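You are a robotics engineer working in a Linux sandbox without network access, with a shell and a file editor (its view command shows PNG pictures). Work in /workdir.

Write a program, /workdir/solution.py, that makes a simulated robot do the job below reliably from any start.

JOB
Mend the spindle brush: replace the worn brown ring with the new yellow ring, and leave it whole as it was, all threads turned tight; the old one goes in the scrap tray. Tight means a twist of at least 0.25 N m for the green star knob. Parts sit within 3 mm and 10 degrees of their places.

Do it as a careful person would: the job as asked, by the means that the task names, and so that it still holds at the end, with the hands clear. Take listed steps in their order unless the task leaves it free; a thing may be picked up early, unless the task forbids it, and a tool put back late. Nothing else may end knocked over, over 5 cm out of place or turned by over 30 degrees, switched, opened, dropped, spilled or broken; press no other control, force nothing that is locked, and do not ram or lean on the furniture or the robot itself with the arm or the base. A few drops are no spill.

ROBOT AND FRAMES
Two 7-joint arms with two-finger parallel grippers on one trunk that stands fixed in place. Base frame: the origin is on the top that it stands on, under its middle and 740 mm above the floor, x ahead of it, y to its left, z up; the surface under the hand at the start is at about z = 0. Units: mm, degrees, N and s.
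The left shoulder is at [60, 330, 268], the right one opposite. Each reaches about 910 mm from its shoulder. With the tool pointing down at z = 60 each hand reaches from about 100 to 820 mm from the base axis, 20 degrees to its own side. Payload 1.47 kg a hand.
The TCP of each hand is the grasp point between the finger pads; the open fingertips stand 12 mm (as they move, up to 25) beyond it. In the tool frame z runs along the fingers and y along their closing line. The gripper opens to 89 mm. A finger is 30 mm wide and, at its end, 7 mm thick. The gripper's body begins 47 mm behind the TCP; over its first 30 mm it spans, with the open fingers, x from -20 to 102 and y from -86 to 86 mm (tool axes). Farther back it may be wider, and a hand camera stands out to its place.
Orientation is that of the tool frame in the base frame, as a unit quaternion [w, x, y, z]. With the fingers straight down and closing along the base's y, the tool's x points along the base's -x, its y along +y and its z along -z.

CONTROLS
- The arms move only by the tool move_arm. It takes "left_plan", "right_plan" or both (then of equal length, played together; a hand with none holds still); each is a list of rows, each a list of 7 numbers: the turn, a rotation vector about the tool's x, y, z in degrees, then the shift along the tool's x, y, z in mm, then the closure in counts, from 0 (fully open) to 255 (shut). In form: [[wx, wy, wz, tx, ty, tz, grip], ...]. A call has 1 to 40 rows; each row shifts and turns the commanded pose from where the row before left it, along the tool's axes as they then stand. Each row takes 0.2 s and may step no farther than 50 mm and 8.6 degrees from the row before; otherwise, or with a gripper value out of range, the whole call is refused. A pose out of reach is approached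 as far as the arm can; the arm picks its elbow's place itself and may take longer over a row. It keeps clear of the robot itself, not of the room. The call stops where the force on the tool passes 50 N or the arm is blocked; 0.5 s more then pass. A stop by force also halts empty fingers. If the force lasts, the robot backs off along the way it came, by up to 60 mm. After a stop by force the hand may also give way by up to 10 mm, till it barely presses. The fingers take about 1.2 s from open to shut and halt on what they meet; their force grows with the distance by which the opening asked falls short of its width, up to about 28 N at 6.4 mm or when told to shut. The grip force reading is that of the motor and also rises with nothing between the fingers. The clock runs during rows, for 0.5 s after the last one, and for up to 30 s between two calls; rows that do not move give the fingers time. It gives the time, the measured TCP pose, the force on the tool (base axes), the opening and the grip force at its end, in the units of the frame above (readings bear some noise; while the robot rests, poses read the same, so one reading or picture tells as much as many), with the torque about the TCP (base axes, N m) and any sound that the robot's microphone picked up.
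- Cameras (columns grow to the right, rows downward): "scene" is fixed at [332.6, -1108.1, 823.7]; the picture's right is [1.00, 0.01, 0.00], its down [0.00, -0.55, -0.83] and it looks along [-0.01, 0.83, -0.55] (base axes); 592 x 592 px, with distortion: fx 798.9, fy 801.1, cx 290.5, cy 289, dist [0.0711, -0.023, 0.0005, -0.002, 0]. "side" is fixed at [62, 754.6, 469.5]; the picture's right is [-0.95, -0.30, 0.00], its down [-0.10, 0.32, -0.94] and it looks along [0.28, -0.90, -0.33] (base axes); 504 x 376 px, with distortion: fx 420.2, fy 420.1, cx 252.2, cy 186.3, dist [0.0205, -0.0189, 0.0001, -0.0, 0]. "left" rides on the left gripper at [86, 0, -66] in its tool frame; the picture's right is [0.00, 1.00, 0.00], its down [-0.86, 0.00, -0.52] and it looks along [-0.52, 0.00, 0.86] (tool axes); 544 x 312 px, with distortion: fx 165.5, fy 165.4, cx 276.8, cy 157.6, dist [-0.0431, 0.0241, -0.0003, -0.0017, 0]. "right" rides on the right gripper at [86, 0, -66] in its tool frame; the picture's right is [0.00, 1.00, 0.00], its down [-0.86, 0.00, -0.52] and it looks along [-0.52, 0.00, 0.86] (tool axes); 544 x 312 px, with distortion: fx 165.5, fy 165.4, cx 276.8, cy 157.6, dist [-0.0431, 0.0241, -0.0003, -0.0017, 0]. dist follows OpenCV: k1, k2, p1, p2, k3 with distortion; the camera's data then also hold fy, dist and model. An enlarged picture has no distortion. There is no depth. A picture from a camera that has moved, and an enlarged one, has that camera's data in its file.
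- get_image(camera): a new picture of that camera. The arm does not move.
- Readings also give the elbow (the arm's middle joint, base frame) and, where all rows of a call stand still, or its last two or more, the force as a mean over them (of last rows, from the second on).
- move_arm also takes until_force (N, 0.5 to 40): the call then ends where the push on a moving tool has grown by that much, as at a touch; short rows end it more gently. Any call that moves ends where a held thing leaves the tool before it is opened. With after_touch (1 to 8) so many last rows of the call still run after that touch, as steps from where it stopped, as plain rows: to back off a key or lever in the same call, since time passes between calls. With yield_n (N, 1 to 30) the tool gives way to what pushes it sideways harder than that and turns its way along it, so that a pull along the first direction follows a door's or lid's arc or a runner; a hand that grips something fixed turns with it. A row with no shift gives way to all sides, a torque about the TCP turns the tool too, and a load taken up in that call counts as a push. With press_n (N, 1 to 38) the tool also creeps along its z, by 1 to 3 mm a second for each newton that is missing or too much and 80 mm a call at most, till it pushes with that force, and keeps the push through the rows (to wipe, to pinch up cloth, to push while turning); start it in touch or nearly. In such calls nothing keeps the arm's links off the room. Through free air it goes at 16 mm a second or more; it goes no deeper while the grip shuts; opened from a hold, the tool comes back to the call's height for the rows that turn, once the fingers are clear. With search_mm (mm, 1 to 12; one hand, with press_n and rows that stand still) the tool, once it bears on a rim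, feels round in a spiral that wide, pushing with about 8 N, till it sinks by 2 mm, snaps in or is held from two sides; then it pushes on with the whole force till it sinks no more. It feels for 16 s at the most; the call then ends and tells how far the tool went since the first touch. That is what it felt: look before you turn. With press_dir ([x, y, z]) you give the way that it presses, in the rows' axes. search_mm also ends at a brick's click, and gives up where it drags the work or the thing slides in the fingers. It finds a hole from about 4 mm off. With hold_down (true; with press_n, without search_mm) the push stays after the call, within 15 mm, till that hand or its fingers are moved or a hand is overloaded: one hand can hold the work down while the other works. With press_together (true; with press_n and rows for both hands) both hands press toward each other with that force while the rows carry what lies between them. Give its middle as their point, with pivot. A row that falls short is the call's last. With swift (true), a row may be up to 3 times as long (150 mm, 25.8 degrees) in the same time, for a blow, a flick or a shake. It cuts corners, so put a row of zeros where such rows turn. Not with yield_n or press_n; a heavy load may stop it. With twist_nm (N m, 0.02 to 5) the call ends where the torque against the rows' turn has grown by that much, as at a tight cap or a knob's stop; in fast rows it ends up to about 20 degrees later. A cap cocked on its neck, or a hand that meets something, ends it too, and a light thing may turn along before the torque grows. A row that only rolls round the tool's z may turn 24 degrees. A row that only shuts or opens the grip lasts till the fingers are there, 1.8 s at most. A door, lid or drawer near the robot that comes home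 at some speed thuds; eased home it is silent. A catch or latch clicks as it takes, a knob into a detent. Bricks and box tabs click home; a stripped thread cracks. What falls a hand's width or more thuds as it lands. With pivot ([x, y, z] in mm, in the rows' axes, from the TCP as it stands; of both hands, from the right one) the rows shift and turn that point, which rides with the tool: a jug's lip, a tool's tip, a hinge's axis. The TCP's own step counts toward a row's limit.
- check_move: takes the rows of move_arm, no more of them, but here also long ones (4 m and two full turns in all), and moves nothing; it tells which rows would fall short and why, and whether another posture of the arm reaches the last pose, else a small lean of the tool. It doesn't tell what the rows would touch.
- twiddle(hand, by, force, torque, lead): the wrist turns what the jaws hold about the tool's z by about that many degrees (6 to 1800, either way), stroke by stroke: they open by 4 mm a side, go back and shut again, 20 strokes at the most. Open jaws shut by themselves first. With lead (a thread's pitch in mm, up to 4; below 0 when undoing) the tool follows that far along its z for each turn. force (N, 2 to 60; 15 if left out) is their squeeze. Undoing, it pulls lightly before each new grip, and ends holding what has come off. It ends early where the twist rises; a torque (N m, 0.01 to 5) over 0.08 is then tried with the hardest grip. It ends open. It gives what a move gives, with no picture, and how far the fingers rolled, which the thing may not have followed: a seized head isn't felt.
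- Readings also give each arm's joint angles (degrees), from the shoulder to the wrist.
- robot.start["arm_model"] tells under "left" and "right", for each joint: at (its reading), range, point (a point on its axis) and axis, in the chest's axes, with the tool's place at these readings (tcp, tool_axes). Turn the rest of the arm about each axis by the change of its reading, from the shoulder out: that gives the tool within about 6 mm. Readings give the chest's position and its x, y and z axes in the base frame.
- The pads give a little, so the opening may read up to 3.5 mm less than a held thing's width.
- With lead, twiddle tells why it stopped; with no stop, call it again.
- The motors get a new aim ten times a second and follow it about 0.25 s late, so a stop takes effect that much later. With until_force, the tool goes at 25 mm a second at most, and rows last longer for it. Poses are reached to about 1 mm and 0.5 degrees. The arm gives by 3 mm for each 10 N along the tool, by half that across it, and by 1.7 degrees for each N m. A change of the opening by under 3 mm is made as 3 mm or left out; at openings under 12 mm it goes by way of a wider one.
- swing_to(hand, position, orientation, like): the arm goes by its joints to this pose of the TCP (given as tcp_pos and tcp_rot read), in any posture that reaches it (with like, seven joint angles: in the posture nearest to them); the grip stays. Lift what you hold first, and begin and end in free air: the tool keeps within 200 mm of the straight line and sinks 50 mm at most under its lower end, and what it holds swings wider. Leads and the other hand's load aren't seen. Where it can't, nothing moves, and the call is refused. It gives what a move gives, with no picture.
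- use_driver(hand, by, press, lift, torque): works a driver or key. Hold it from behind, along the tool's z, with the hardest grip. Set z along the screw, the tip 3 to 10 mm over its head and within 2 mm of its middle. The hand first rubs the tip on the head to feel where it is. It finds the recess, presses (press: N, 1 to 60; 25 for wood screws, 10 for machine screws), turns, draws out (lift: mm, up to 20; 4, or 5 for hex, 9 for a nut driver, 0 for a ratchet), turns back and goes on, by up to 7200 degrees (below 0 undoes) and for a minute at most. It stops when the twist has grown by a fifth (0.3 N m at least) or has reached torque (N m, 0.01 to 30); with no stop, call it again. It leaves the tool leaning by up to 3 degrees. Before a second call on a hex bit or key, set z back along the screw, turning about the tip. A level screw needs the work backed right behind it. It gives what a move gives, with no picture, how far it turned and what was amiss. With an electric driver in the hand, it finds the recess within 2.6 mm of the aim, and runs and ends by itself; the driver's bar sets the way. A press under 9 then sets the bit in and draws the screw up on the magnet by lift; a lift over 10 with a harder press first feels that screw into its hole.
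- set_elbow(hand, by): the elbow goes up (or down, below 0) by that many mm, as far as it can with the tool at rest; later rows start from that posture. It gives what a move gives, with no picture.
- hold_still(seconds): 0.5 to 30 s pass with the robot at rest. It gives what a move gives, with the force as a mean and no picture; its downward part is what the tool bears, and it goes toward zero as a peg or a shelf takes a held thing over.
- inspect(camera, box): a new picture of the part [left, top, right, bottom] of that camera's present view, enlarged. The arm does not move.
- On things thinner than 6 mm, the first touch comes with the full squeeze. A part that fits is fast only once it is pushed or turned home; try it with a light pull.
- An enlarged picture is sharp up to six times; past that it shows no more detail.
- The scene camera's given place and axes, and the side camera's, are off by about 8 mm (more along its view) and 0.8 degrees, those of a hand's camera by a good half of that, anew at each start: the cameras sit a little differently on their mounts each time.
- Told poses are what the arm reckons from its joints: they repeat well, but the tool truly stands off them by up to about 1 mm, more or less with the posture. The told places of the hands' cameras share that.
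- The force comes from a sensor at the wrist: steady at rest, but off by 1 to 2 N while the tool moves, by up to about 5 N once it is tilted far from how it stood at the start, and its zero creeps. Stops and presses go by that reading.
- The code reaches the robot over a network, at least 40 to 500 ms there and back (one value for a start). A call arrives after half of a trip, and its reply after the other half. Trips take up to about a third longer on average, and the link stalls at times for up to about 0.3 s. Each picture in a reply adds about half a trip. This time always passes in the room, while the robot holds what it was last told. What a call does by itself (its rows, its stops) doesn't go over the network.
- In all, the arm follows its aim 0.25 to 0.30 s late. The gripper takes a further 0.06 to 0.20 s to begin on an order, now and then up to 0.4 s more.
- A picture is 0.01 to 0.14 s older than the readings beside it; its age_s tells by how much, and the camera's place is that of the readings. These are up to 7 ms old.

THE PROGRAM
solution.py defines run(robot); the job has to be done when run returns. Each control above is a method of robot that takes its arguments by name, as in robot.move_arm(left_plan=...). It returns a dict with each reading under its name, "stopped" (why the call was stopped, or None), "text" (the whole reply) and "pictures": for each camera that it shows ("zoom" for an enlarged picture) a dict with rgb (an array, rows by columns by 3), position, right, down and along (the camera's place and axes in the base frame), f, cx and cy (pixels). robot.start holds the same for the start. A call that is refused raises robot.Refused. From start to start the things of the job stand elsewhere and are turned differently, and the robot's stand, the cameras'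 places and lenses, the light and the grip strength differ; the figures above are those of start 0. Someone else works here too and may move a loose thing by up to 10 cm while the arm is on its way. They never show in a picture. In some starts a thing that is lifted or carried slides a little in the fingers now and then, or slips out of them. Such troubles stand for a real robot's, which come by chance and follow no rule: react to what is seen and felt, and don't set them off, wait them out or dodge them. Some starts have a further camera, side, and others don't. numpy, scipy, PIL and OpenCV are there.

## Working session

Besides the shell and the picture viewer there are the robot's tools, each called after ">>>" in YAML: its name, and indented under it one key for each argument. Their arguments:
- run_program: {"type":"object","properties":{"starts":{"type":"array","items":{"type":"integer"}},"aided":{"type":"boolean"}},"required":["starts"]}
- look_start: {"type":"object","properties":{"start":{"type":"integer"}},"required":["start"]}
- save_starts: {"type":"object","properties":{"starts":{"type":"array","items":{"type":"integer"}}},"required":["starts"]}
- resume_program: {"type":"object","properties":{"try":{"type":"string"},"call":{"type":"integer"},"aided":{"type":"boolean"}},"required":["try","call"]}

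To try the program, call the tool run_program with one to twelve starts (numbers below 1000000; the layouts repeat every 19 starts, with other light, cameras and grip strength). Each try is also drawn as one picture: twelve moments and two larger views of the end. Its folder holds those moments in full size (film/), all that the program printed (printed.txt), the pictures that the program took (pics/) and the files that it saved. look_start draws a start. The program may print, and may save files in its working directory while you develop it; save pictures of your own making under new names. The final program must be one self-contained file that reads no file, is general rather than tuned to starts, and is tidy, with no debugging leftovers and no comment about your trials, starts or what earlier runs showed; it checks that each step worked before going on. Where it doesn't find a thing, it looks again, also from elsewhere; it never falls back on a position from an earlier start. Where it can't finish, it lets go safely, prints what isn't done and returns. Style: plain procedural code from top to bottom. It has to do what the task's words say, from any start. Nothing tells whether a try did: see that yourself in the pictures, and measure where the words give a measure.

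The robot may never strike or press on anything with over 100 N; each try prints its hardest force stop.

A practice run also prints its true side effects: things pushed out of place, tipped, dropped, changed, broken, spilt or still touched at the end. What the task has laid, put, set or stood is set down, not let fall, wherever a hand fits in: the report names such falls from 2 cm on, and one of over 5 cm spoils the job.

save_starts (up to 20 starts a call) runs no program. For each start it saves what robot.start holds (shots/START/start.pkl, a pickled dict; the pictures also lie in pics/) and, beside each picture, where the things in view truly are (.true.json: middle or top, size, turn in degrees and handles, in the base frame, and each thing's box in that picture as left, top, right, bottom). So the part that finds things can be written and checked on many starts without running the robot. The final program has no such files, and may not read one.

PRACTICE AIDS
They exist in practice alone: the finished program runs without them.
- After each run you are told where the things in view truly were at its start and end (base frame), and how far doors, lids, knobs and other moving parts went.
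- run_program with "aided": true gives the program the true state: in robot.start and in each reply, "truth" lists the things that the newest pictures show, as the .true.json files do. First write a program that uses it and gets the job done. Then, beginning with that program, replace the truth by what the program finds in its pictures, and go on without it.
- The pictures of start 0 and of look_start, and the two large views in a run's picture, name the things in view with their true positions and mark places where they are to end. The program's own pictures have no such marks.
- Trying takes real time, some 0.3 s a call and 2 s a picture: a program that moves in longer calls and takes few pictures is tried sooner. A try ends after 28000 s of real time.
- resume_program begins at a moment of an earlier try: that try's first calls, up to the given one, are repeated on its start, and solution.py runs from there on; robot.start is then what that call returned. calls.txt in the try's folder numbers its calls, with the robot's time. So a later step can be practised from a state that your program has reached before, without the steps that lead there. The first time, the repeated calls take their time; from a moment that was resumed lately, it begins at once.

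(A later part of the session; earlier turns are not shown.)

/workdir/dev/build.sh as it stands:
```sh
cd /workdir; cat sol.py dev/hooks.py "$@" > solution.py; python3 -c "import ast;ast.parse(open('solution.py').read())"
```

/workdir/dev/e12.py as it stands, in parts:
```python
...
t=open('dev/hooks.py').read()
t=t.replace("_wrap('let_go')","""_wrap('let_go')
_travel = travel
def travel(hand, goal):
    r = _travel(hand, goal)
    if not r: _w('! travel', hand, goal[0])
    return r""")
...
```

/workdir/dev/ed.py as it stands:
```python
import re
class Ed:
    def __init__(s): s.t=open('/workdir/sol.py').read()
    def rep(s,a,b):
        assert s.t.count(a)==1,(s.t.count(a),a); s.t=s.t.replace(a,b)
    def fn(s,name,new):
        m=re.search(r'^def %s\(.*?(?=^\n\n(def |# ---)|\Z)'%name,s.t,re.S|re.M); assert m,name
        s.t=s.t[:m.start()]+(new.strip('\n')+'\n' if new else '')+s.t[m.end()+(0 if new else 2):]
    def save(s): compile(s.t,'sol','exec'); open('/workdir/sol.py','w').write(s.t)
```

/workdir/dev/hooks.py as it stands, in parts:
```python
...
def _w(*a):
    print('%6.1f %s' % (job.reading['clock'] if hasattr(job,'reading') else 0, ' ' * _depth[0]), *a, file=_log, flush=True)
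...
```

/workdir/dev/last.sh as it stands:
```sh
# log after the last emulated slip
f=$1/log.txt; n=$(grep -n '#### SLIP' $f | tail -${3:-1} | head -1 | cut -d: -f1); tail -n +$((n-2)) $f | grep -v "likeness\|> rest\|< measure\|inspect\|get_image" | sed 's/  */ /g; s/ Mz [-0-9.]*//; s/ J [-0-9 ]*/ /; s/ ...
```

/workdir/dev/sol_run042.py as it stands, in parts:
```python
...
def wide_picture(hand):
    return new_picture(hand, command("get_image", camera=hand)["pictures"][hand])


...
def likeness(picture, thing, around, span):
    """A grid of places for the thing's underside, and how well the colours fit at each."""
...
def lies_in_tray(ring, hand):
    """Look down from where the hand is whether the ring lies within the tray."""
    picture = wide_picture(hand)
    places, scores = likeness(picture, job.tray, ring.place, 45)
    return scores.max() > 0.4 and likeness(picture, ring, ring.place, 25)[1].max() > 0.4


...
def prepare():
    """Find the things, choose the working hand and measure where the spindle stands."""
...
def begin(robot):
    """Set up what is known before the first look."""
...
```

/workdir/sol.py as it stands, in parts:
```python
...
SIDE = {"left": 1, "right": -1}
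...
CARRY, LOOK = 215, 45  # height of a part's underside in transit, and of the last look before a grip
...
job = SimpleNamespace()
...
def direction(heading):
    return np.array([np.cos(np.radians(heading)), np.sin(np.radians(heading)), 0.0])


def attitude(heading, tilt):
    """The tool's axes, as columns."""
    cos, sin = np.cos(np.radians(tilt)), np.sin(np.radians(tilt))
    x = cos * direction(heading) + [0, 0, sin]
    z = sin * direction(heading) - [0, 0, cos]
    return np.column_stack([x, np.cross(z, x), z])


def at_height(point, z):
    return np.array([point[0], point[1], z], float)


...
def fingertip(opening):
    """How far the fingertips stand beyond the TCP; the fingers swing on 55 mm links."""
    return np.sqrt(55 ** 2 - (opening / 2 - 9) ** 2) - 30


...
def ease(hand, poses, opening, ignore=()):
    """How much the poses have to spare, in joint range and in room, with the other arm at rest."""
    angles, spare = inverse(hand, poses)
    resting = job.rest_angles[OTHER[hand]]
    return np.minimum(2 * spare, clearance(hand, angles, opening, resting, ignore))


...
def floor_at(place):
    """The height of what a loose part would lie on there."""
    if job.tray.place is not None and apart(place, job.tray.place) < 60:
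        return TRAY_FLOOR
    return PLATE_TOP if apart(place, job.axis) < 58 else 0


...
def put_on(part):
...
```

View /workdir/runs/042_start89/film.png

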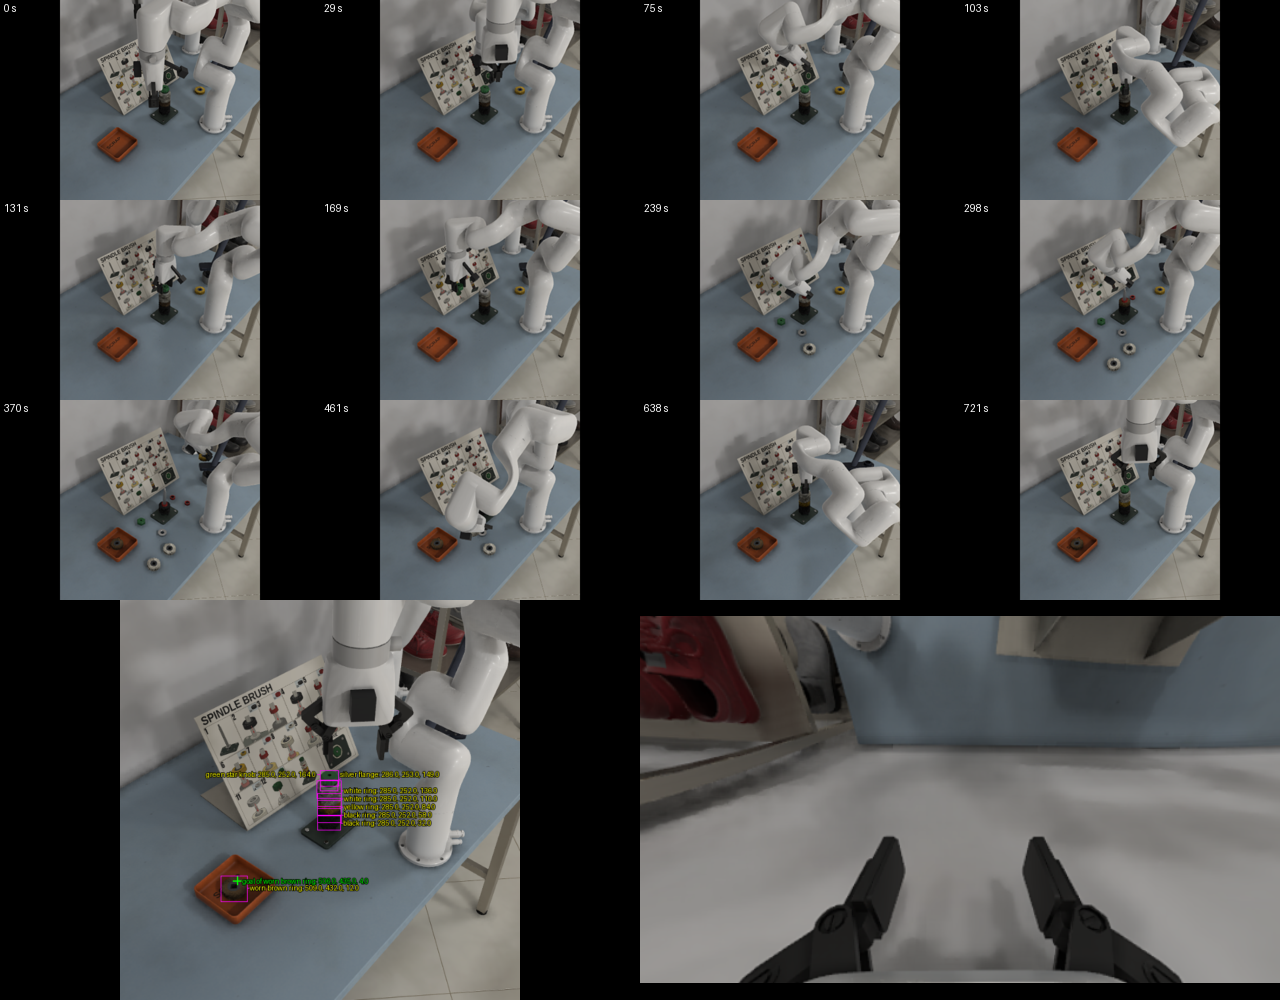

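```bash
cd /workdir && (python3 -m pyflakes sol.py 2>&1 | head); awk 'length>100' sol.py; python3 - <<'EOF'
import ast,re
src=open('sol.py').read(); t=ast.parse(src)
names=[n.name for n in t.body if isinstance(n,ast.FunctionDef)]
for n in t.body:
    if isinstance(n,ast.Assign):
        for x in ast.walk(n.targets[0]):
            if isinstance(x,ast.Name): names.append(x.id)
for n in names:
    c=len(re.findall(r'\b'+n+r'\b',src))
    if c<2: print('unused',n)
for f in t.body:
    if isinstance(f,ast.FunctionDef):
        st={x.id for x in ast.walk(f) if isinstance(x,ast.Name) and isinstance(x.ctx,ast.Store)}|{a.arg for a in f.args.args}
        ld={x.id for x in ast.walk(f) if isinstance(x,ast.Name) and isinstance(x.ctx,ast.Load)}
        if st-ld-{'_'}: print(f.name, st-ld-{'_'})
print(sorted({m for m in re.findall(r'job\.(\w+)',src) if len(re.findall(r'\b'+m+r'\b',src))<2}))
EOF
grep -n "print(\|open(\|truth" sol.py; grep -n "^ *#\|  # " sol.py | cut -c1-140
```

```text
python3.13: No module named pyflakes
unused run
lies_in_tray {'places'}
[]
1472:        print(f"Stopped: {trouble}.")
1475:        print("Not done: " + "; ".join(undone) + ".")
1477:        print("The brush is mended and the worn ring is in the scrap tray.")
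18:# What comes off the spindle, from the top down: name, kind and height of the underside.
22:# For each kind: diameter, height and the radius at which its coloured face begins.
27:PITCH, THREAD = 1.25, 7  # the thread's pitch, and the knob's way down on it
28:TIGHT = 0.4            # N m given to the knob; the job asks for 0.25 at least
29:LEAN = 35              # at this tilt the stud passes between the palm and the camera
30:CARRY, LOOK = 215, 45  # height of a part's underside in transit, and of the last look before a grip
33:# Colours as log ratios to the table's: red over green, blue over green, and brightness.
39:# Edges seen from above: radius of the corners, their angles in one quadrant, depth below the top.
47:# The map of the table top: a grid of points at z = 0.
55:# ---------------------------------------------------------------- geometry
103:    # Next to an arm's column there is more room if the pads take the part with their edges.
108:# ---------------------------------------------------------------- the arms' model
222:    # The robot keeps about 9 mm clear of itself unasked, so a little less is still worth a try.
228:        # The fingers are thinner than their balls, and feel their way past low things.
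230:    # The leaflet, and whatever is off the table, is a wall 275 mm high that leans away from us.
234:    # Far ahead, it may be the wall of the room.
254:# ---------------------------------------------------------------- moving
279:        # Rows count in tenths, so each one makes up for the rounding of those before it.
287:    # A stop leaves the arm's aim on the line of the rows, as far along as the tool got.
294:        # Fingers that have lost their part must not clamp the spindle in its place.
341:            # What sticks on the spindle is let go of rather than forced.
344:            # The arm may be up against its own column.
428:# ---------------------------------------------------------------- pictures
555:    # Take out the errors of size and centre, giving less and less weight to stray points.
596:# ---------------------------------------------------------------- finding things
708:# ---------------------------------------------------------------- choosing how to work
858:            # A ring may come to lie at any turn, so one side of four must be in reach for each.
869:# ---------------------------------------------------------------- taking and laying down
884:        # It may have rolled away on its edge, which shows only from close by.
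973:    # The topmost part's colour shows next to the shaft; there a ring's hub hides the spacer.
994:        # Fingers that shut on the star may turn it into its thread.
1107:    # A part that touches down early at a second place, too, has tilted in the fingers.
1119:# ---------------------------------------------------------------- the steps of the job
1382:            # Only upside down does it slide past the thread.
1412:    # With the cameras' mounts known, the same pictures give better places.
```

```bash
cd /workdir && W=200 sh dev/last.sh runs/040_start2 60 | grep -v "^ *[0-9.]* \. " | head -40; for s in 7 8 9 12 15 16 18; do echo $s $(cat runs/040_start$s/printed.txt | head -1); done
```

```text
 936.5 < check_seat_in_hand -150 = True 
 938.2 #### SLIP flange [ 247.8 -106.5 236. ]
 944.0 < slide_on = False 
 944.0 > give_up_grip flange
 944.0 > look_for flange left
 945.2 > on_spindle flange
 948.0 < on_spindle = False 
 948.0 > lay_flat flange [ 247.8 -106.3 235.7] ()
 951.4 < patch_below flange [ 247.8 -106.3 235.7] () = ([247.5 -59.1 10. ],23.20) [('silver ', [248.0, -64.0, 28.0], 108.0, 90)]
 954.9 < patch_below flange [247.5 -59.1 0. ] () = ([247.3 -63.9 10. ],21.80) [('silver ', [248.0, -64.0, 28.0], 108.0, 90)]
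 954.9 > push_over flange [247.3 -63.9 0. ] 21.80
 954.9 < push_over = False 
 954.9 < lay_flat = False 
 954.9 > search flange left ()
 954.9 < spot pic flange () = False None
 959.1 < spot pic flange () = False None
 961.7 < spot pic flange () = False None
 967.0 < spot pic flange () = False None
 969.7 < spot pic flange () = False None
 972.3 < spot pic flange () = False None
 972.3 < search = False 
 972.3 > on_spindle flange
 979.8 < on_spindle = False 
 979.8 > lay_flat flange [ 320. -160. 0.] ()
 983.5 < patch_below flange [ 320. -160. 0.] () = ([240.4 -55.3 10. ],21.80) [('silver ', [248.0, -64.0, 28.0], 108.0, 90)]
 987.3 < patch_below flange [240.4 -55.3 0. ] () = ([248.5 -63.6 10. ],19.98) [('silver ', [248.0, -64.0, 28.0], 108.0, 90)]
 987.3 > push_over flange [248.5 -63.6 0. ] 19.98
 987.3 < push_over = False 
 987.3 < lay_flat = False 
 987.3 > lay_flat flange [ 160. -160. 0.] ()
 991.5 < patch_below flange [ 160. -160. 0.] () = None [('silver ', [248.0, -64.0, 28.0], 108.0, 90)]
 991.5 < lay_flat = False 
 991.5 > lay_flat flange [320. 0. 0.] ()
7 The brush is mended and the worn ring is in the scrap tray.
8 The brush is mended and the worn ring is in the scrap tray.
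9 The brush is mended and the worn ring is in the scrap tray.
12 Stopped: the upper white ring is lost.
15 The brush is mended and the worn ring is in the scrap tray.
16 The brush is mended and the worn ring is in the scrap tray.
18 The brush is mended and the worn ring is in the scrap tray.
```

```bash
cd /workdir && ls runs/040_start2/*.pkl | tail -3; ls shots | head -30 | tr '\n' ' '; cat > /tmp/po.py <<'EOF'
import pickle, sys, glob, numpy as np
from types import SimpleNamespace
from itertools import product
sys.path.insert(0,'/workdir')
import sol as S
from sol import *
def load(run, start):
    f=sorted(glob.glob(f'runs/{run}/state_*put_on.pkl'))[-1]
    st,a=pickle.load(open(f,'rb'))
    r=pickle.load(open(f'shots/{start}/start.pkl','rb'))
    vars(job).update(st, robot=SimpleNamespace(start=r), reading=r)
    return a[0]
def merit_of(part, foot, faces, tilts, beyond_f=1.0):
    best=-99
    for hand, tilt, way, side in product(SIDE, tilts, (faces, faces + 180), (90, -90)):
        facing = attitude(way + side, tilt)
        touch = foot + [0, 0, 0.7 * part.width] - facing @ [-15 * np.sign(tilt), 0, fingertip(0)]
        start, end, beyond = (touch + ahead * direction(way) for ahead in (
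            -part.height / 2 - 20, part.height / 2 + 5, part.width*beyond_f))
        poses = [(place, facing) for place in (at_height(start, CARRY), start, end, beyond)]
        best=max(best,ease(hand, poses, 0, [part.name]).min())
    return best
part=load('040_start2',2)
print(part.name, job.axis)
for tl in ((0,35,-30),(0,35,-30,55,-50)):
    print(tl, merit_of(part,np.array([247.3,-63.9,0]),21.8,tl))
rng=np.random.default_rng(0)
res=[]
for i in range(60):
    r=rng.uniform(40,110); foot=job.axis+r*direction(rng.uniform(0,360)); foot[2]=floor_at(foot); f=rng.uniform(0,180)
    res.append((r,merit_of(part,foot,f,(0,35,-30)),merit_of(part,foot,f,(55,-50))))
res=np.array(res)
for lo,hi in ((40,55),(55,70),(70,90),(90,110)):
    m=res[(res[:,0]>=lo)&(res[:,0]<hi)]
    print(lo,hi,len(m),(m[:,1]>3).mean(),(m[:,1:].max(1)>3).mean())
EOF
python3 /tmp/po.py
```

```text
runs/040_start2/state_364_put_on.pkl
runs/040_start2/state_382_put_on.pkl
runs/040_start2/state_419_put_on.pkl
0 1 10 11 12 13 14 15 16 17 18 2 3 4 5 6 7 8 9 flange [ 223.00878112 -120.96064699    0.        ]
(0, 35, -30) -7.083186043061119
(0, 35, -30, 55, -50) 1.5941622980210042
40 55 12 0.0 0.08333333333333333
55 70 12 0.0 0.3333333333333333
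70 90 14 0.5714285714285714 0.6428571428571429
90 110 22 0.7727272727272727 0.8636363636363636
```

```bash
cd /workdir && cat > /tmp/e2.py <<'EOF'
exec(open('dev/ed.py').read()); e=Ed()
e.fn('lies_in_tray', '''def lies_in_tray(ring, hand):
    """Look down from where the hand is whether the ring lies within the tray."""
    picture = wide_picture(hand)
    return all(likeness(picture, thing, ring.place, span)[1].max() > 0.4
               for thing, span in ((job.tray, 45), (ring, 25)))
''')
e.save()
EOF
python3 /tmp/e2.py && diff dev/sol_run042.py sol.py; cp sol.py solution.py && cp sol.py dev/sol_final1.py && python3 -c "import solution" && tail -5 solution.py
```

```text
1213,1214c1213,1214
<     places, scores = likeness(picture, job.tray, ring.place, 45)
<     return scores.max() > 0.4 and likeness(picture, ring, ring.place, 25)[1].max() > 0.4
---
>     return all(likeness(picture, thing, ring.place, span)[1].max() > 0.4
>                for thing, span in ((job.tray, 45), (ring, 25)))
        let_go()
    if undone:
        print("Not done: " + "; ".join(undone) + ".")
    else:
        print("The brush is mended and the worn ring is in the scrap tray.")
```

>>> run_program:
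  starts: [95,96,97,98,99,100,101,102,103,104,105,106]

```text
start 95: the program ran to its end; ended at 684 s after 336 calls; force stops 0; side effects: none; picture: runs/043_start95/film.png
truly, at the start (base frame, mm): black ring middle [223.0, -120.0, 32.0], turned -90.0 degrees; black ring middle [223.0, -120.0, 58.0], turned -90.0 degrees; yellow ring middle [201.0, -216.0, 8.0], turned -39.0 degrees; white ring middle [223.0, -120.0, 110.0], turned -90.0 degrees; white ring middle [223.0, -120.0, 136.0], turned -90.0 degrees; silver flange middle [223.0, -120.0, 149.0], turned -90.0 degrees; green star knob middle [223.0, -120.0, 164.0], turned -90.0 degrees; worn brown ring middle [223.0, -120.0, 84.0], turned -90.0 degrees; brush scrap top [250.0, 165.0, 4.0], turned -87.0 degrees; scrap tray middle [250.0, 165.0, 15.0], turned -87.0 degrees; leaflet middle [574.0, -201.0, 133.0], turned -94.0 degrees
truly, at the end (base frame, mm): black ring middle [223.0, -120.0, 32.0], turned -90.0 degrees; black ring middle [223.0, -120.0, 58.0], turned -90.0 degrees; yellow ring middle [223.0, -120.0, 84.0], turned 0.0 degrees; white ring middle [223.0, -120.0, 110.0], turned -90.0 degrees; white ring middle [223.0, -120.0, 136.0], turned -91.0 degrees; silver flange middle [224.0, -120.0, 149.0], turned -75.0 degrees; green star knob middle [223.0, -120.0, 164.0], turned 137.0 degrees; worn brown ring middle [247.0, 167.0, 12.0], turned -90.0 degrees; brush scrap top [251.0, 165.0, 4.0], turned -87.0 degrees
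The brush is mended and the worn ring is in the scrap tray.

start 96: the program ran to its end; ended at 788 s after 364 calls; force stops 0; side effects: none; picture: runs/043_start96/film.png
truly, at the start (base frame, mm): black ring middle [223.0, -120.0, 32.0], turned -90.0 degrees; red spacer middle [223.0, -120.0, 45.0], turned -90.0 degrees; black ring middle [223.0, -120.0, 58.0], turned -90.0 degrees; red spacer middle [223.0, -120.0, 71.0], turned -90.0 degrees; yellow ring middle [259.0, -17.0, 8.0], turned -35.0 degrees; red spacer middle [223.0, -120.0, 97.0], turned -90.0 degrees; white ring middle [223.0, -120.0, 110.0], turned -90.0 degrees; red spacer middle [223.0, -120.0, 123.0], turned -90.0 degrees; white ring middle [223.0, -120.0, 136.0], turned -90.0 degrees; silver flange middle [223.0, -120.0, 149.0], turned -90.0 degrees; green star knob middle [223.0, -120.0, 164.0], turned -90.0 degrees; worn brown ring middle [223.0, -120.0, 84.0], turned -90.0 degrees; brush scrap top [250.0, 165.0, 4.0], turned -87.0 degrees; leaflet middle [556.0, -96.0, 133.0], turned -100.0 degrees; scrap tray middle [250.0, 165.0, 15.0], turned -87.0 degrees
truly, at the end (base frame, mm): black ring middle [223.0, -120.0, 32.0], turned -90.0 degrees; red spacer middle [223.0, -120.0, 45.0], turned -90.0 degrees; black ring middle [223.0, -120.0, 58.0], turned -90.0 degrees; red spacer middle [223.0, -120.0, 71.0], turned -90.0 degrees; yellow ring middle [223.0, -120.0, 84.0], turned -90.0 degrees; red spacer middle [223.0, -121.0, 97.0], turned -105.0 degrees; white ring middle [223.0, -120.0, 110.0], turned -90.0 degrees; red spacer middle [223.0, -121.0, 123.0], turned -120.0 degrees; white ring middle [223.0, -120.0, 136.0], turned -91.0 degrees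; silver flange middle [223.0, -121.0, 149.0], turned -90.0 degrees; green star knob middle [223.0, -120.0, 164.0], turned 35.0 degrees; worn brown ring middle [252.0, 162.0, 12.0], turned -30.0 degrees; brush scrap top [250.0, 165.0, 4.0], turned -87.0 degrees
The brush is mended and the worn ring is in the scrap tray.

start 97: the program ran to its end; ended at 874 s after 384 calls; force stops 0; side effects: none; picture: runs/043_start97/film.png
truly, at the start (base frame, mm): black ring middle [223.0, -120.0, 32.0], turned -90.0 degrees; black ring middle [223.0, -120.0, 58.0], turned -90.0 degrees; red spacer middle [223.0, -120.0, 71.0], turned -90.0 degrees; yellow ring middle [114.0, -225.0, 8.0], turned 139.0 degrees; red spacer middle [223.0, -120.0, 97.0], turned -90.0 degrees; white ring middle [223.0, -120.0, 110.0], turned -90.0 degrees; red spacer middle [223.0, -120.0, 123.0], turned -90.0 degrees; white ring middle [223.0, -120.0, 136.0], turned -90.0 degrees; silver flange middle [223.0, -120.0, 149.0], turned -90.0 degrees; green star knob middle [223.0, -120.0, 164.0], turned -90.0 degrees; worn brown ring middle [223.0, -120.0, 84.0], turned -90.0 degrees; brush scrap top [250.0, 165.0, 4.0], turned -87.0 degrees; leaflet middle [505.0, 7.0, 133.0], turned -70.0 degrees; scrap tray middle [250.0, 165.0, 15.0], turned -87.0 degrees
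truly, at the end (base frame, mm): black ring middle [223.0, -120.0, 32.0], turned -90.0 degrees; black ring middle [223.0, -120.0, 58.0], turned -90.0 degrees; red spacer middle [223.0, -120.0, 71.0], turned -90.0 degrees; yellow ring middle [223.0, -120.0, 84.0], turned -90.0 degrees; red spacer middle [223.0, -119.0, 97.0], turned -105.0 degrees; white ring middle [223.0, -120.0, 110.0], turned -90.0 degrees; red spacer middle [223.0, -119.0, 123.0], turned -75.0 degrees; white ring middle [223.0, -120.0, 136.0], turned 180.0 degrees; silver flange middle [224.0, -120.0, 149.0], turned -74.0 degrees; green star knob middle [223.0, -120.0, 164.0], turned 140.0 degrees; worn brown ring middle [247.0, 166.0, 12.0], turned -105.0 degrees; brush scrap top [250.0, 165.0, 4.0], turned -87.0 degrees
The brush is mended and the worn ring is in the scrap tray.

start 98: the program ran to its end; ended at 790 s after 394 calls; force stops 0; side effects: none; picture: runs/043_start98/film.png
truly, at the start (base frame, mm): black ring middle [223.0, 130.0, 32.0], turned -90.0 degrees; black ring middle [223.0, 130.0, 58.0], turned -90.0 degrees; yellow ring middle [274.0, -61.0, 8.0], turned 77.0 degrees; white ring middle [223.0, 130.0, 110.0], turned -90.0 degrees; white ring middle [223.0, 130.0, 136.0], turned -90.0 degrees; silver flange middle [223.0, 130.0, 149.0], turned -90.0 degrees; green star knob middle [223.0, 130.0, 164.0], turned -90.0 degrees; worn brown ring middle [223.0, 130.0, 84.0], turned -90.0 degrees; brush scrap top [250.0, 415.0, 4.0], turned -87.0 degrees; leaflet middle [581.0, 30.0, 133.0], turned -88.0 degrees; scrap tray middle [250.0, 415.0, 15.0], turned -87.0 degrees
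truly, at the end (base frame, mm): black ring middle [223.0, 130.0, 32.0], turned -90.0 degrees; black ring middle [223.0, 130.0, 58.0], turned -90.0 degrees; yellow ring middle [223.0, 130.0, 84.0], turned 90.0 degrees; red spacer middle [224.0, 130.0, 97.0], turned -104.0 degrees; white ring middle [223.0, 130.0, 110.0], turned -90.0 degrees; white ring middle [223.0, 130.0, 136.0], turned -90.0 degrees; silver flange middle [223.0, 130.0, 149.0], turned -105.0 degrees; green star knob middle [223.0, 130.0, 164.0], turned 125.0 degrees; worn brown ring middle [249.0, 420.0, 12.0], turned -45.0 degrees; brush scrap top [250.0, 415.0, 4.0], turned -87.0 degrees
The brush is mended and the worn ring is in the scrap tray.

start 99: the program ran to its end; ended at 784 s after 349 calls; force stops 0; side effects: none; picture: runs/043_start99/film.png
truly, at the start (base frame, mm): black ring middle [173.0, 130.0, 32.0], turned -90.0 degrees; black ring middle [173.0, 130.0, 58.0], turned -90.0 degrees; yellow ring middle [236.0, 42.0, 8.0], turned 146.0 degrees; white ring middle [173.0, 130.0, 110.0], turned -90.0 degrees; white ring middle [173.0, 130.0, 136.0], turned -90.0 degrees; silver flange middle [173.0, 130.0, 149.0], turned -90.0 degrees; green star knob middle [173.0, 130.0, 164.0], turned -90.0 degrees; worn brown ring middle [173.0, 130.0, 84.0], turned -90.0 degrees; brush scrap top [200.0, 415.0, 4.0], turned -87.0 degrees
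truly, at the end (base frame, mm): black ring middle [173.0, 130.0, 32.0], turned -90.0 degrees; black ring middle [173.0, 130.0, 58.0], turned -90.0 degrees; yellow ring middle [173.0, 130.0, 84.0], turned 90.0 degrees; red spacer middle [173.0, 130.0, 97.0], turned -90.0 degrees; white ring middle [173.0, 130.0, 110.0], turned -90.0 degrees; white ring middle [173.0, 130.0, 136.0], turned -90.0 degrees; silver flange middle [173.0, 129.0, 149.0], turned -75.0 degrees; green star knob middle [173.0, 130.0, 164.0], turned 145.0 degrees; worn brown ring middle [199.0, 416.0, 12.0], turned 0.0 degrees; brush scrap top [200.0, 415.0, 4.0], turned -87.0 degrees
The brush is mended and the worn ring is in the scrap tray.

start 100: the program ran to its end; ended at 735 s after 343 calls; force stops 0; side effects: none; picture: runs/043_start100/film.png
truly, at the start (base frame, mm): black ring middle [223.0, 180.0, 32.0], turned -90.0 degrees; red spacer middle [223.0, 180.0, 45.0], turned -90.0 degrees; black ring middle [223.0, 180.0, 58.0], turned -90.0 degrees; red spacer middle [223.0, 180.0, 71.0], turned -90.0 degrees; yellow ring middle [83.0, 137.0, 8.0], turned -30.0 degrees; red spacer middle [223.0, 180.0, 97.0], turned -90.0 degrees; white ring middle [223.0, 180.0, 110.0], turned -90.0 degrees; red spacer middle [223.0, 180.0, 123.0], turned -90.0 degrees; white ring middle [223.0, 180.0, 136.0], turned -90.0 degrees; silver flange middle [223.0, 180.0, 149.0], turned -90.0 degrees; green star knob middle [223.0, 180.0, 164.0], turned -90.0 degrees; worn brown ring middle [223.0, 180.0, 84.0], turned -90.0 degrees; brush scrap top [250.0, 465.0, 4.0], turned -87.0 degrees; leaflet middle [567.0, 202.0, 133.0], turned -107.0 degrees; scrap tray middle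 [250.0, 465.0, 15.0], turned -87.0 degrees
truly, at the end (base frame, mm): black ring middle [223.0, 180.0, 32.0], turned -90.0 degrees; red spacer middle [223.0, 180.0, 45.0], turned -90.0 degrees; black ring middle [223.0, 180.0, 58.0], turned -90.0 degrees; red spacer middle [223.0, 180.0, 71.0], turned -90.0 degrees; yellow ring middle [223.0, 180.0, 84.0], turned -180.0 degrees; red spacer middle [223.0, 180.0, 97.0], turned -106.0 degrees; white ring middle [223.0, 180.0, 110.0], turned -90.0 degrees; red spacer middle [223.0, 179.0, 123.0], turned -105.0 degrees; white ring middle [223.0, 180.0, 136.0], turned -93.0 degrees; silver flange middle [223.0, 180.0, 149.0], turned -90.0 degrees; green star knob middle [223.0, 180.0, 164.0], turned 38.0 degrees; worn brown ring middle [256.0, 464.0, 12.0], turned 28.0 degrees; brush scrap top [250.0, 465.0, 4.0], turned -87.0 degrees
The brush is mended and the worn ring is in the scrap tray.

start 101: the program ran to its end; ended at 693 s after 358 calls; force stops 0; side effects: none; picture: runs/043_start101/film.png
truly, at the start (base frame, mm): black ring middle [223.0, 180.0, 32.0], turned -90.0 degrees; black ring middle [223.0, 180.0, 58.0], turned -90.0 degrees; red spacer middle [223.0, 180.0, 71.0], turned -90.0 degrees; yellow ring middle [56.0, 108.0, 8.0], turned 105.0 degrees; red spacer middle [223.0, 180.0, 97.0], turned -90.0 degrees; white ring middle [223.0, 180.0, 110.0], turned -90.0 degrees; red spacer middle [223.0, 180.0, 123.0], turned -90.0 degrees; white ring middle [223.0, 180.0, 136.0], turned -90.0 degrees; silver flange middle [223.0, 180.0, 149.0], turned -90.0 degrees; green star knob middle [223.0, 180.0, 164.0], turned -90.0 degrees; worn brown ring middle [223.0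, 180.0, 84.0], turned -90.0 degrees; brush scrap top [250.0, 465.0, 4.0], turned -87.0 degrees; scrap tray middle [250.0, 465.0, 15.0], turned -87.0 degrees; leaflet middle [484.0, 70.0, 133.0], turned -80.0 degrees
truly, at the end (base frame, mm): black ring middle [223.0, 180.0, 32.0], turned -90.0 degrees; black ring middle [223.0, 180.0, 58.0], turned -90.0 degrees; red spacer middle [223.0, 180.0, 71.0], turned -90.0 degrees; yellow ring middle [223.0, 180.0, 84.0], turned 0.0 degrees; red spacer middle [223.0, 179.0, 97.0], turned -105.0 degrees; white ring middle [223.0, 180.0, 110.0], turned -90.0 degrees; red spacer middle [223.0, 180.0, 123.0], turned -120.0 degrees; white ring middle [223.0, 180.0, 136.0], turned -91.0 degrees; silver flange middle [224.0, 180.0, 149.0], turned -90.0 degrees; green star knob middle [223.0, 180.0, 164.0], turned 32.0 degrees; worn brown ring middle [256.0, 464.0, 12.0], turned 30.0 degrees; brush scrap top [250.0, 465.0, 4.0], turned -87.0 degrees
The brush is mended and the worn ring is in the scrap tray.

start 102: the program ran to its end; ended at 986 s after 558 calls; force stops 117, the hardest at 86 N; side effects: none; picture: runs/043_start102/film.png
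truly, at the start (base frame, mm): black ring middle [214.0, 182.0, 32.0], turned -135.0 degrees; black ring middle [214.0, 182.0, 58.0], turned -135.0 degrees; yellow ring middle [5.0, 213.0, 8.0], turned 122.0 degrees; white ring middle [214.0, 182.0, 110.0], turned -135.0 degrees; red spacer middle [214.0, 182.0, 123.0], turned -135.0 degrees; white ring middle [214.0, 182.0, 136.0], turned -135.0 degrees; silver flange middle [214.0, 182.0, 149.0], turned -135.0 degrees; green star knob middle [214.0, 182.0, 164.0], turned -135.0 degrees; worn brown ring middle [214.0, 182.0, 84.0], turned -135.0 degrees; brush scrap top [435.0, 364.0, 4.0], turned -132.0 degrees; leaflet middle [437.0, 10.0, 133.0], turned -133.0 degrees; scrap tray middle [435.0, 364.0, 15.0], turned -132.0 degrees
truly, at the end (base frame, mm): black ring middle [214.0, 182.0, 32.0], turned -135.0 degrees; black ring middle [214.0, 182.0, 58.0], turned -135.0 degrees; yellow ring middle [215.0, 182.0, 84.0], turned -135.0 degrees; white ring middle [215.0, 182.0, 110.0], turned -135.0 degrees; red spacer middle [214.0, 182.0, 123.0], turned -135.0 degrees; white ring middle [214.0, 181.0, 136.0], turned -135.0 degrees; silver flange middle [215.0, 181.0, 149.0], turned -135.0 degrees; green star knob middle [214.0, 182.0, 164.0], turned 95.0 degrees; worn brown ring middle [435.0, 367.0, 12.0], turned -120.0 degrees; brush scrap top [435.0, 364.0, 4.0], turned -132.0 degrees
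The brush is mended and the worn ring is in the scrap tray.

start 103: the program ran to its end; ended at 752 s after 369 calls; force stops 0; side effects: none; picture: runs/043_start103/film.png
truly, at the start (base frame, mm): black ring middle [223.0, -120.0, 32.0], turned -90.0 degrees; black ring middle [223.0, -120.0, 58.0], turned -90.0 degrees; yellow ring middle [224.0, -245.0, 8.0], turned 175.0 degrees; white ring middle [223.0, -120.0, 110.0], turned -90.0 degrees; white ring middle [223.0, -120.0, 136.0], turned -90.0 degrees; silver flange middle [223.0, -120.0, 149.0], turned -90.0 degrees; green star knob middle [223.0, -120.0, 164.0], turned -90.0 degrees; worn brown ring middle [223.0, -120.0, 84.0], turned -90.0 degrees; brush scrap top [250.0, 165.0, 4.0], turned -87.0 degrees; leaflet middle [543.0, -142.0, 133.0], turned -90.0 degrees
truly, at the end (base frame, mm): black ring middle [223.0, -120.0, 32.0], turned -90.0 degrees; black ring middle [223.0, -120.0, 58.0], turned -90.0 degrees; red spacer middle [223.0, -121.0, 71.0], turned -90.0 degrees; yellow ring middle [223.0, -120.0, 84.0], turned 179.0 degrees; red spacer middle [223.0, -120.0, 97.0], turned -105.0 degrees; white ring middle [223.0, -120.0, 110.0], turned -90.0 degrees; red spacer middle [223.0, -120.0, 123.0], turned -120.0 degrees; white ring middle [223.0, -120.0, 136.0], turned -90.0 degrees; silver flange middle [223.0, -120.0, 149.0], turned -90.0 degrees; green star knob middle [223.0, -120.0, 164.0], turned 32.0 degrees; worn brown ring middle [251.0, 161.0, 12.0], turned -30.0 degrees; brush scrap top [250.0, 165.0, 4.0], turned -87.0 degrees
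The brush is mended and the worn ring is in the scrap tray.

start 104: the program ran to its end; ended at 821 s after 461 calls; force stops 0; side effects: none; picture: runs/043_start104/film.png
truly, at the start (base frame, mm): black ring middle [173.0, 230.0, 32.0], turned -90.0 degrees; black ring middle [173.0, 230.0, 58.0], turned -90.0 degrees; red spacer middle [173.0, 230.0, 71.0], turned -90.0 degrees; yellow ring middle [68.0, 80.0, 8.0], turned 96.0 degrees; red spacer middle [173.0, 230.0, 97.0], turned -90.0 degrees; white ring middle [173.0, 230.0, 110.0], turned -90.0 degrees; red spacer middle [173.0, 230.0, 123.0], turned -90.0 degrees; white ring middle [173.0, 230.0, 136.0], turned -90.0 degrees; silver flange middle [173.0, 230.0, 149.0], turned -90.0 degrees; green star knob middle [173.0, 230.0, 164.0], turned -90.0 degrees; worn brown ring middle [173.0, 230.0, 84.0], turned -90.0 degrees; brush scrap top [200.0, 515.0, 4.0], turned -87.0 degrees; leaflet middle [535.0, 117.0, 133.0], turned -89.0 degrees
truly, at the end (base frame, mm): black ring middle [173.0, 230.0, 32.0], turned -90.0 degrees; black ring middle [173.0, 230.0, 58.0], turned -90.0 degrees; red spacer middle [173.0, 230.0, 71.0], turned -90.0 degrees; yellow ring middle [173.0, 230.0, 84.0], turned 89.0 degrees; red spacer middle [173.0, 230.0, 97.0], turned -106.0 degrees; white ring middle [173.0, 230.0, 110.0], turned -90.0 degrees; red spacer middle [174.0, 229.0, 123.0], turned -120.0 degrees; white ring middle [173.0, 230.0, 136.0], turned -90.0 degrees; silver flange middle [173.0, 230.0, 149.0], turned -105.0 degrees; green star knob middle [173.0, 230.0, 164.0], turned 52.0 degrees; worn brown ring middle [205.0, 514.0, 12.0], turned 45.0 degrees; brush scrap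 top [200.0, 515.0, 4.0], turned -87.0 degrees
The brush is mended and the worn ring is in the scrap tray.

start 105: the program ran to its end; ended at 647 s after 332 calls; force stops 0; side effects: none; picture: runs/043_start105/film.png
truly, at the start (base frame, mm): black ring middle [223.0, 30.0, 32.0], turned -90.0 degrees; red spacer middle [223.0, 30.0, 45.0], turned -90.0 degrees; black ring middle [223.0, 30.0, 58.0], turned -90.0 degrees; red spacer middle [223.0, 30.0, 71.0], turned -90.0 degrees; yellow ring middle [152.0, -139.0, 8.0], turned 95.0 degrees; red spacer middle [223.0, 30.0, 97.0], turned -90.0 degrees; white ring middle [223.0, 30.0, 110.0], turned -90.0 degrees; red spacer middle [223.0, 30.0, 123.0], turned -90.0 degrees; white ring middle [223.0, 30.0, 136.0], turned -90.0 degrees; silver flange middle [223.0, 30.0, 149.0], turned -90.0 degrees; green star knob middle [223.0, 30.0, 164.0], turned -90.0 degrees; worn brown ring middle [223.0, 30.0, 84.0], turned -90.0 degrees; brush scrap top [250.0, 315.0, 4.0], turned -87.0 degrees; scrap tray middle [250.0, 315.0, 15.0], turned -87.0 degrees; leaflet middle [585.0, 125.0, 133.0], turned -86.0 degrees
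truly, at the end (base frame, mm): black ring middle [223.0, 30.0, 32.0], turned -90.0 degrees; red spacer middle [223.0, 30.0, 45.0], turned -90.0 degrees; black ring middle [223.0, 30.0, 58.0], turned -90.0 degrees; red spacer middle [223.0, 30.0, 71.0], turned -90.0 degrees; yellow ring middle [223.0, 30.0, 84.0], turned 90.0 degrees; red spacer middle [223.0, 29.0, 97.0], turned -90.0 degrees; white ring middle [223.0, 30.0, 110.0], turned -90.0 degrees; red spacer middle [223.0, 30.0, 123.0], turned -105.0 degrees; white ring middle [223.0, 30.0, 136.0], turned -89.0 degrees; silver flange middle [223.0, 29.0, 149.0], turned -75.0 degrees; green star knob middle [223.0, 30.0, 164.0], turned 0.0 degrees; worn brown ring middle [252.0, 313.0, 12.0], turned -30.0 degrees; brush scrap top [250.0, 315.0, 4.0], turned -87.0 degrees
The brush is mended and the worn ring is in the scrap tray.

start 106: the program ran to its end; ended at 793 s after 419 calls; force stops 0; side effects: none; picture: runs/043_start106/film.png
truly, at the start (base frame, mm): black ring middle [223.0, 80.0, 32.0], turned -90.0 degrees; black ring middle [223.0, 80.0, 58.0], turned -90.0 degrees; yellow ring middle [122.0, -191.0, 8.0], turned -108.0 degrees; red spacer middle [223.0, 80.0, 97.0], turned -90.0 degrees; white ring middle [223.0, 80.0, 110.0], turned -90.0 degrees; red spacer middle [223.0, 80.0, 123.0], turned -90.0 degrees; white ring middle [223.0, 80.0, 136.0], turned -90.0 degrees; silver flange middle [223.0, 80.0, 149.0], turned -90.0 degrees; green star knob middle [223.0, 80.0, 164.0], turned -90.0 degrees; worn brown ring middle [223.0, 80.0, 84.0], turned -90.0 degrees; brush scrap top [250.0, 365.0, 4.0], turned -87.0 degrees; leaflet middle [498.0, -34.0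, 133.0], turned -87.0 degrees; scrap tray middle [250.0, 365.0, 15.0], turned -87.0 degrees
truly, at the end (base frame, mm): black ring middle [223.0, 80.0, 32.0], turned -90.0 degrees; black ring middle [223.0, 80.0, 58.0], turned -90.0 degrees; yellow ring middle [223.0, 80.0, 84.0], turned -180.0 degrees; red spacer middle [223.0, 80.0, 97.0], turned -60.0 degrees; white ring middle [223.0, 80.0, 110.0], turned 90.0 degrees; red spacer middle [223.0, 79.0, 123.0], turned -90.0 degrees; white ring middle [223.0, 80.0, 136.0], turned -90.0 degrees; silver flange middle [223.0, 80.0, 149.0], turned -90.0 degrees; green star knob middle [223.0, 80.0, 164.0], turned 129.0 degrees; worn brown ring middle [251.0, 368.0, 12.0], turned -45.0 degrees; brush scrap top [250.0, 365.0, 4.0], turned -87.0 degrees
The brush is mended and the worn ring is in the scrap tray.
```

```bash
cd /workdir && cmp sol.py solution.py && wc -l runs/043_start102/calls.txt && sed -n 1,12p runs/043_start102/calls.txt | cut -c1-220; grep -n -i "force\|stop" runs/043_start102/calls.txt | cut -c1-220 | head -30
```

```text
555 runs/043_start102/calls.txt
1 1.9 s move_arm
2 4.0 s move_arm
3 5.6 s swing_to
4 9.5 s swing_to
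5 13.3 s swing_to
6 13.5 s get_image
7 13.7 s get_image
8 17.9 s swing_to
9 24.4 s swing_to
10 26.5 s move_arm
11 26.7 s inspect
12 28.1 s swing_to
```

View /workdir/runs/043_start102/film.png

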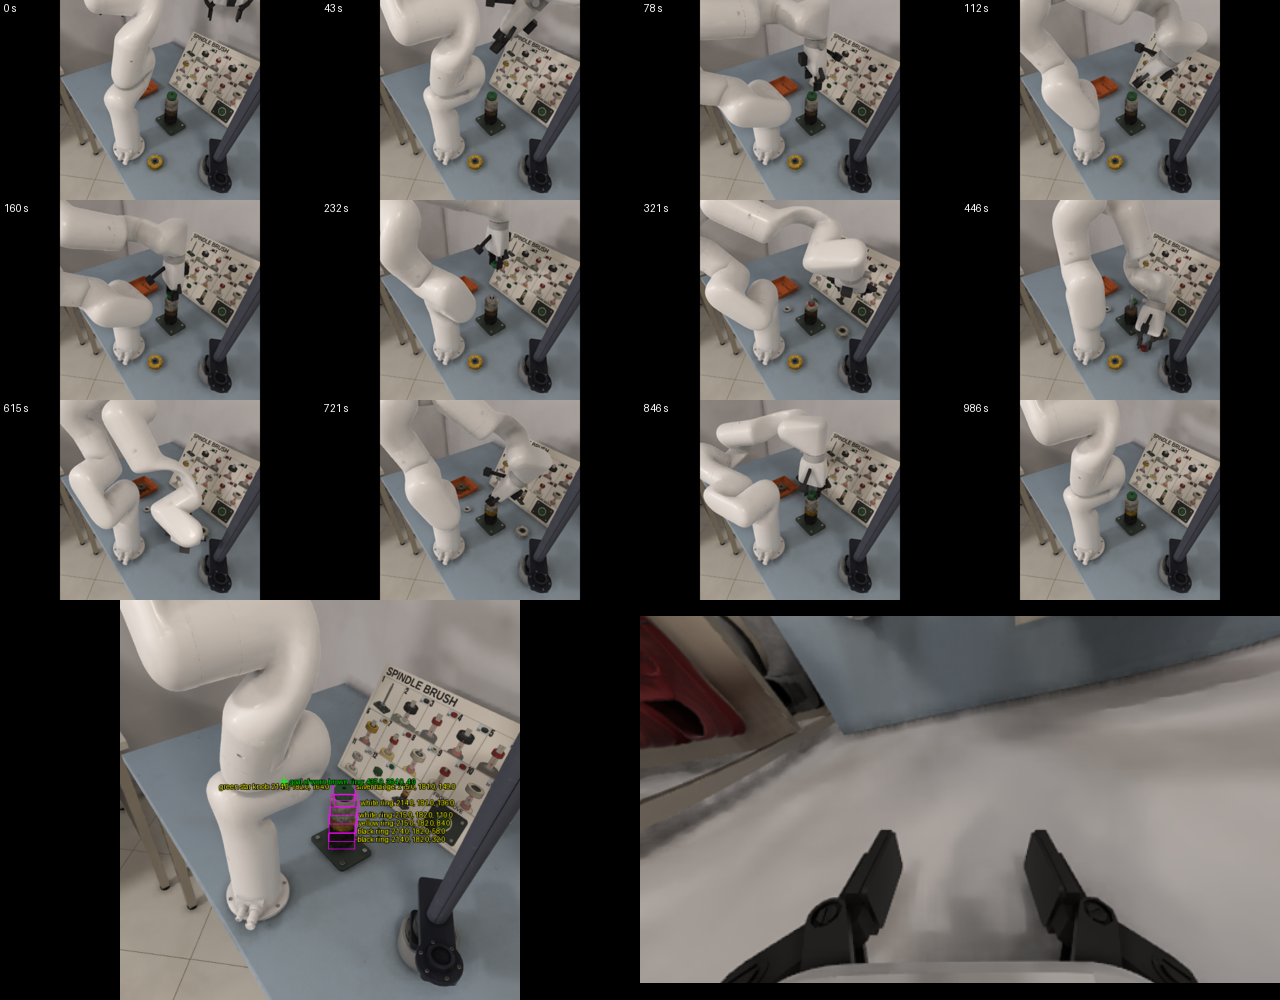

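```bash
cd /workdir && python3 - <<'EOF'
for d in ('043_start102','042_start83'):
    L=[l.split() for l in open(f'runs/{d}/calls.txt')]
    s=''
    for i,l in enumerate(L):
        if i%50==0: s+=f'\n{l[0]:>4} {l[1]:>6} '
        s+={'move_arm':'m','swing_to':'S','inspect':'i','get_image':'g','hold_still':'h'}.get(l[3],'?')
    print(d,s)
EOF
ls runs/043_start102 runs/043_start102/pics | tr '\n' ' '
```

```text
043_start102 
   1    1.9 mmSSSggSSmiSSSiSSSiSSSiSiSiSiSSSSSSSSmiSSSSSSiSSSS
  51   84.4 SSiSSSSSSiSSSSSSiSSSSSSiSSSSSSimSSSSSSmimmmmmmmmmm
 101  161.5 mmmmmmmmmmmmmmmmmmmmmmmmmmmmSSSSSSmmmmmmSSSSSSmmmm
 151  261.7 SSSSSSmmmmmmSSSSSSmmimmSSSSSSmmmmmmSSSSSSmmmmSSSSS
 201  346.6 SmmmmmmSSSSSSmmimmSSSSSSmmmmmmSSSSSSSmmmmSSSSSSSSS
 251  438.6 SSmmmmmmSSSSSSmmmmSSSSSSgSSSSSSmmmmmmgSSSSSSSSSmim
 301  525.1 mmmSSSSSSSSSSSmmmmmmSSSSSSmimmmmSSSSSSSimmmmmmmSSS
 351  610.1 SSSmimmmmSSSSSSimmmmmmmSSSSSSmimmmmSSSSSSSimmmmmmm
 401  689.6 SSSSSSmimmmmSSSSSSimmmmmmmSSSSSSmimmmmSSSSSSimmmmm
 451  766.2 mmSSSSSSmimmmmSSSSSSimmmmmmmSSSSSSmimmmmSSSSSSimmm
 501  840.9 mmmmmmmmmmmmmmmmmmmmmmmmmmmmmmmmmmmmmmmmmhmSSSSSmS
 551  976.2 mimSS
042_start83 
   1    2.1 mmSSggSSmiSSSiSSSiSSSiSiSiSiSSSmiSiSiSiSiSiSimSmim
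  51  114.0 mmmmmmmmmmmmmmmmmmmmmmmmmmmmmmmmmmmmmSmmmmmmSmmmmS
 101  229.6 mmmmmmSmmimmSmmmmmmSmmmmSmmmmmmSmmimmSSmmmmmmSSmmm
 151  339.3 mSSSSSSmmmmmmSmmmmSgSmmmmmmgSSSSmimmmmSSSSSSmmmmmm
 201  446.3 SmimmmmSSimmmmmmmSmimmmmSimmmmmmmSSmimmmmSSimmmmmm
 251  538.9 mSmimmmmSimmmmmmmSmimmmmSimmmmmmmSmimmmmSimmmmmmmS
 301  627.5 mimmmmSimmmmmmmmmmmmmmmmmmmmmmmmmmmmmmmmmmmmmmmmmm
 351  766.1 mmhmmSmimSS
runs/043_start102: calls.txt film film.png pics printed.txt solution.py  runs/043_start102/pics: 000_left.json 000_left.png 000_right.json 000_right.png 000_scene.json 000_scene.png 000_side.json 000_side.png 008_left.json 008_left.png 009_right.json 009_right.png 014_zoom.json 014_zoom.png 019_zoom.json 019_zoom.png 024_zoom.json 024_zoom.png 029_zoom.json 029_zoom.png 031_zoom.json 031_zoom.png 033_zoom.json 033_zoom.png 036_zoom.json 036_zoom.png 049_zoom.json 049_zoom.png 058_zoom.json 058_zoom.png 066_zoom.json 066_zoom.png 075_zoom.json 075_zoom.png 083_zoom.json 083_zoom.png 092_zoom.json 092_zoom.png 100_zoom.json 100_zoom.png 111_zoom.json 111_zoom.png 205_zoom.json 205_zoom.png 254_zoom.json 254_zoom.png 321_left.json 321_left.png 335_left.json 335_left.png 346_zoom.json 346_zoom.png 377_zoom.json 377_zoom.png 390_zoom.json 390_zoom.png 406_zoom.json 406_zoom.png 417_zoom.json 417_zoom.png 433_zoom.json 433_zoom.png 445_zoom.json 445_zoom.png 461_zoom.json 461_zoom.png 472_zoom.json 472_zoom.png 488_zoom.json 488_zoom.png 499_zoom.json 499_zoom.png 515_zoom.json 515_zoom.png 526_zoom.json 526_zoom.png 542_zoom.json 542_zoom.png 553_zoom.json 553_zoom.png 611_zoom.json 611_zoom.png 
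```

```bash
cd /workdir && cat > /tmp/t_prep.py <<'EOF'

def run(robot):
    begin(robot)
    try:
        prepare()
    except Exception: _w(_tb.format_exc())
    _w('rest poses', {h: job.rest_poses[h][0] for h in SIDE}, job.rest_angles)
    _pk.dump({k: v for k, v in vars(job).items() if k not in ('robot', 'reading')}, open('state_prep.pkl', 'wb'))
EOF
sh dev/build.sh /tmp/t_prep.py
```

```text
(no output)
```

>>> run_program:
  starts: [102]
  aided: true

```text
start 102: the program ran to its end; ended at 86 s after 51 calls; force stops 0; side effects: none; picture: runs/044_start102/film.png
truly, at the start (base frame, mm): black ring middle [214.0, 182.0, 32.0], turned -135.0 degrees; black ring middle [214.0, 182.0, 58.0], turned -135.0 degrees; yellow ring middle [5.0, 213.0, 8.0], turned 122.0 degrees; white ring middle [214.0, 182.0, 110.0], turned -135.0 degrees; red spacer middle [214.0, 182.0, 123.0], turned -135.0 degrees; white ring middle [214.0, 182.0, 136.0], turned -135.0 degrees; silver flange middle [214.0, 182.0, 149.0], turned -135.0 degrees; green star knob middle [214.0, 182.0, 164.0], turned -135.0 degrees; worn brown ring middle [214.0, 182.0, 84.0], turned -135.0 degrees; brush scrap top [435.0, 364.0, 4.0], turned -132.0 degrees; leaflet middle [437.0, 10.0, 133.0], turned -133.0 degrees; scrap tray middle [435.0, 364.0, 15.0], turned -132.0 degrees
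truly, at the end (base frame, mm): black ring middle [214.0, 182.0, 32.0], turned -135.0 degrees; black ring middle [214.0, 182.0, 58.0], turned -135.0 degrees; yellow ring middle [5.0, 213.0, 8.0], turned 122.0 degrees; white ring middle [214.0, 182.0, 110.0], turned -135.0 degrees; red spacer middle [214.0, 182.0, 123.0], turned -135.0 degrees; white ring middle [214.0, 182.0, 136.0], turned -135.0 degrees; silver flange middle [214.0, 182.0, 149.0], turned -135.0 degrees; green star knob middle [214.0, 182.0, 164.0], turned -135.0 degrees; worn brown ring middle [214.0, 182.0, 84.0], turned -135.0 degrees; brush scrap top [435.0, 364.0, 4.0], turned -132.0 degrees; leaflet middle [437.0, 10.0, 133.0], turned -133.0 degrees; scrap tray middle [435.0, 364.0, 15.0], turned -132.0 degrees
```

>>> look_start:
  start: 102

```text
clock: 0.0
left_tcp_pos: [452.2, 480.9, 392.2]
left_tcp_rot: [0.0, 0.0, 1.0, 0.0]
left_force: [0.0, 0.0, 0.0]
left_moment: [0.0, 0.0, 0.0]
left_width: 88.8
left_finger_force: 0.0
left_joint angles: [-75.6, -15.5, 45.7, 100.4, 11.0, 90.4, 149.2]
left_elbow: [85.8, 278.9, 560.1]
right_tcp_pos: [391.1, 21.8, 421.8]
right_tcp_rot: [0.0, 0.0, 1.0, 0.0]
right_force: [0.0, 0.0, 0.0]
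right_moment: [0.0, 0.0, 0.0]
right_width: 88.8
right_finger_force: 0.1
right_joint angles: [41.7, 4.3, 5.4, 79.8, -0.4, 95.9, -132.9]
right_elbow: [112.0, -277.2, 555.8]
chest position: [-0.1, 0.1, 267.9]
chest axes: [[1.0, 0.0, 0.0], [0.0, 1.0, 0.0], [0.0, 0.0, 1.0]]
pictures: runs/045_start102/pics/000_scene.png, runs/045_start102/pics/000_right.png, runs/045_start102/pics/000_left.png, runs/045_start102/pics/000_side.png
```

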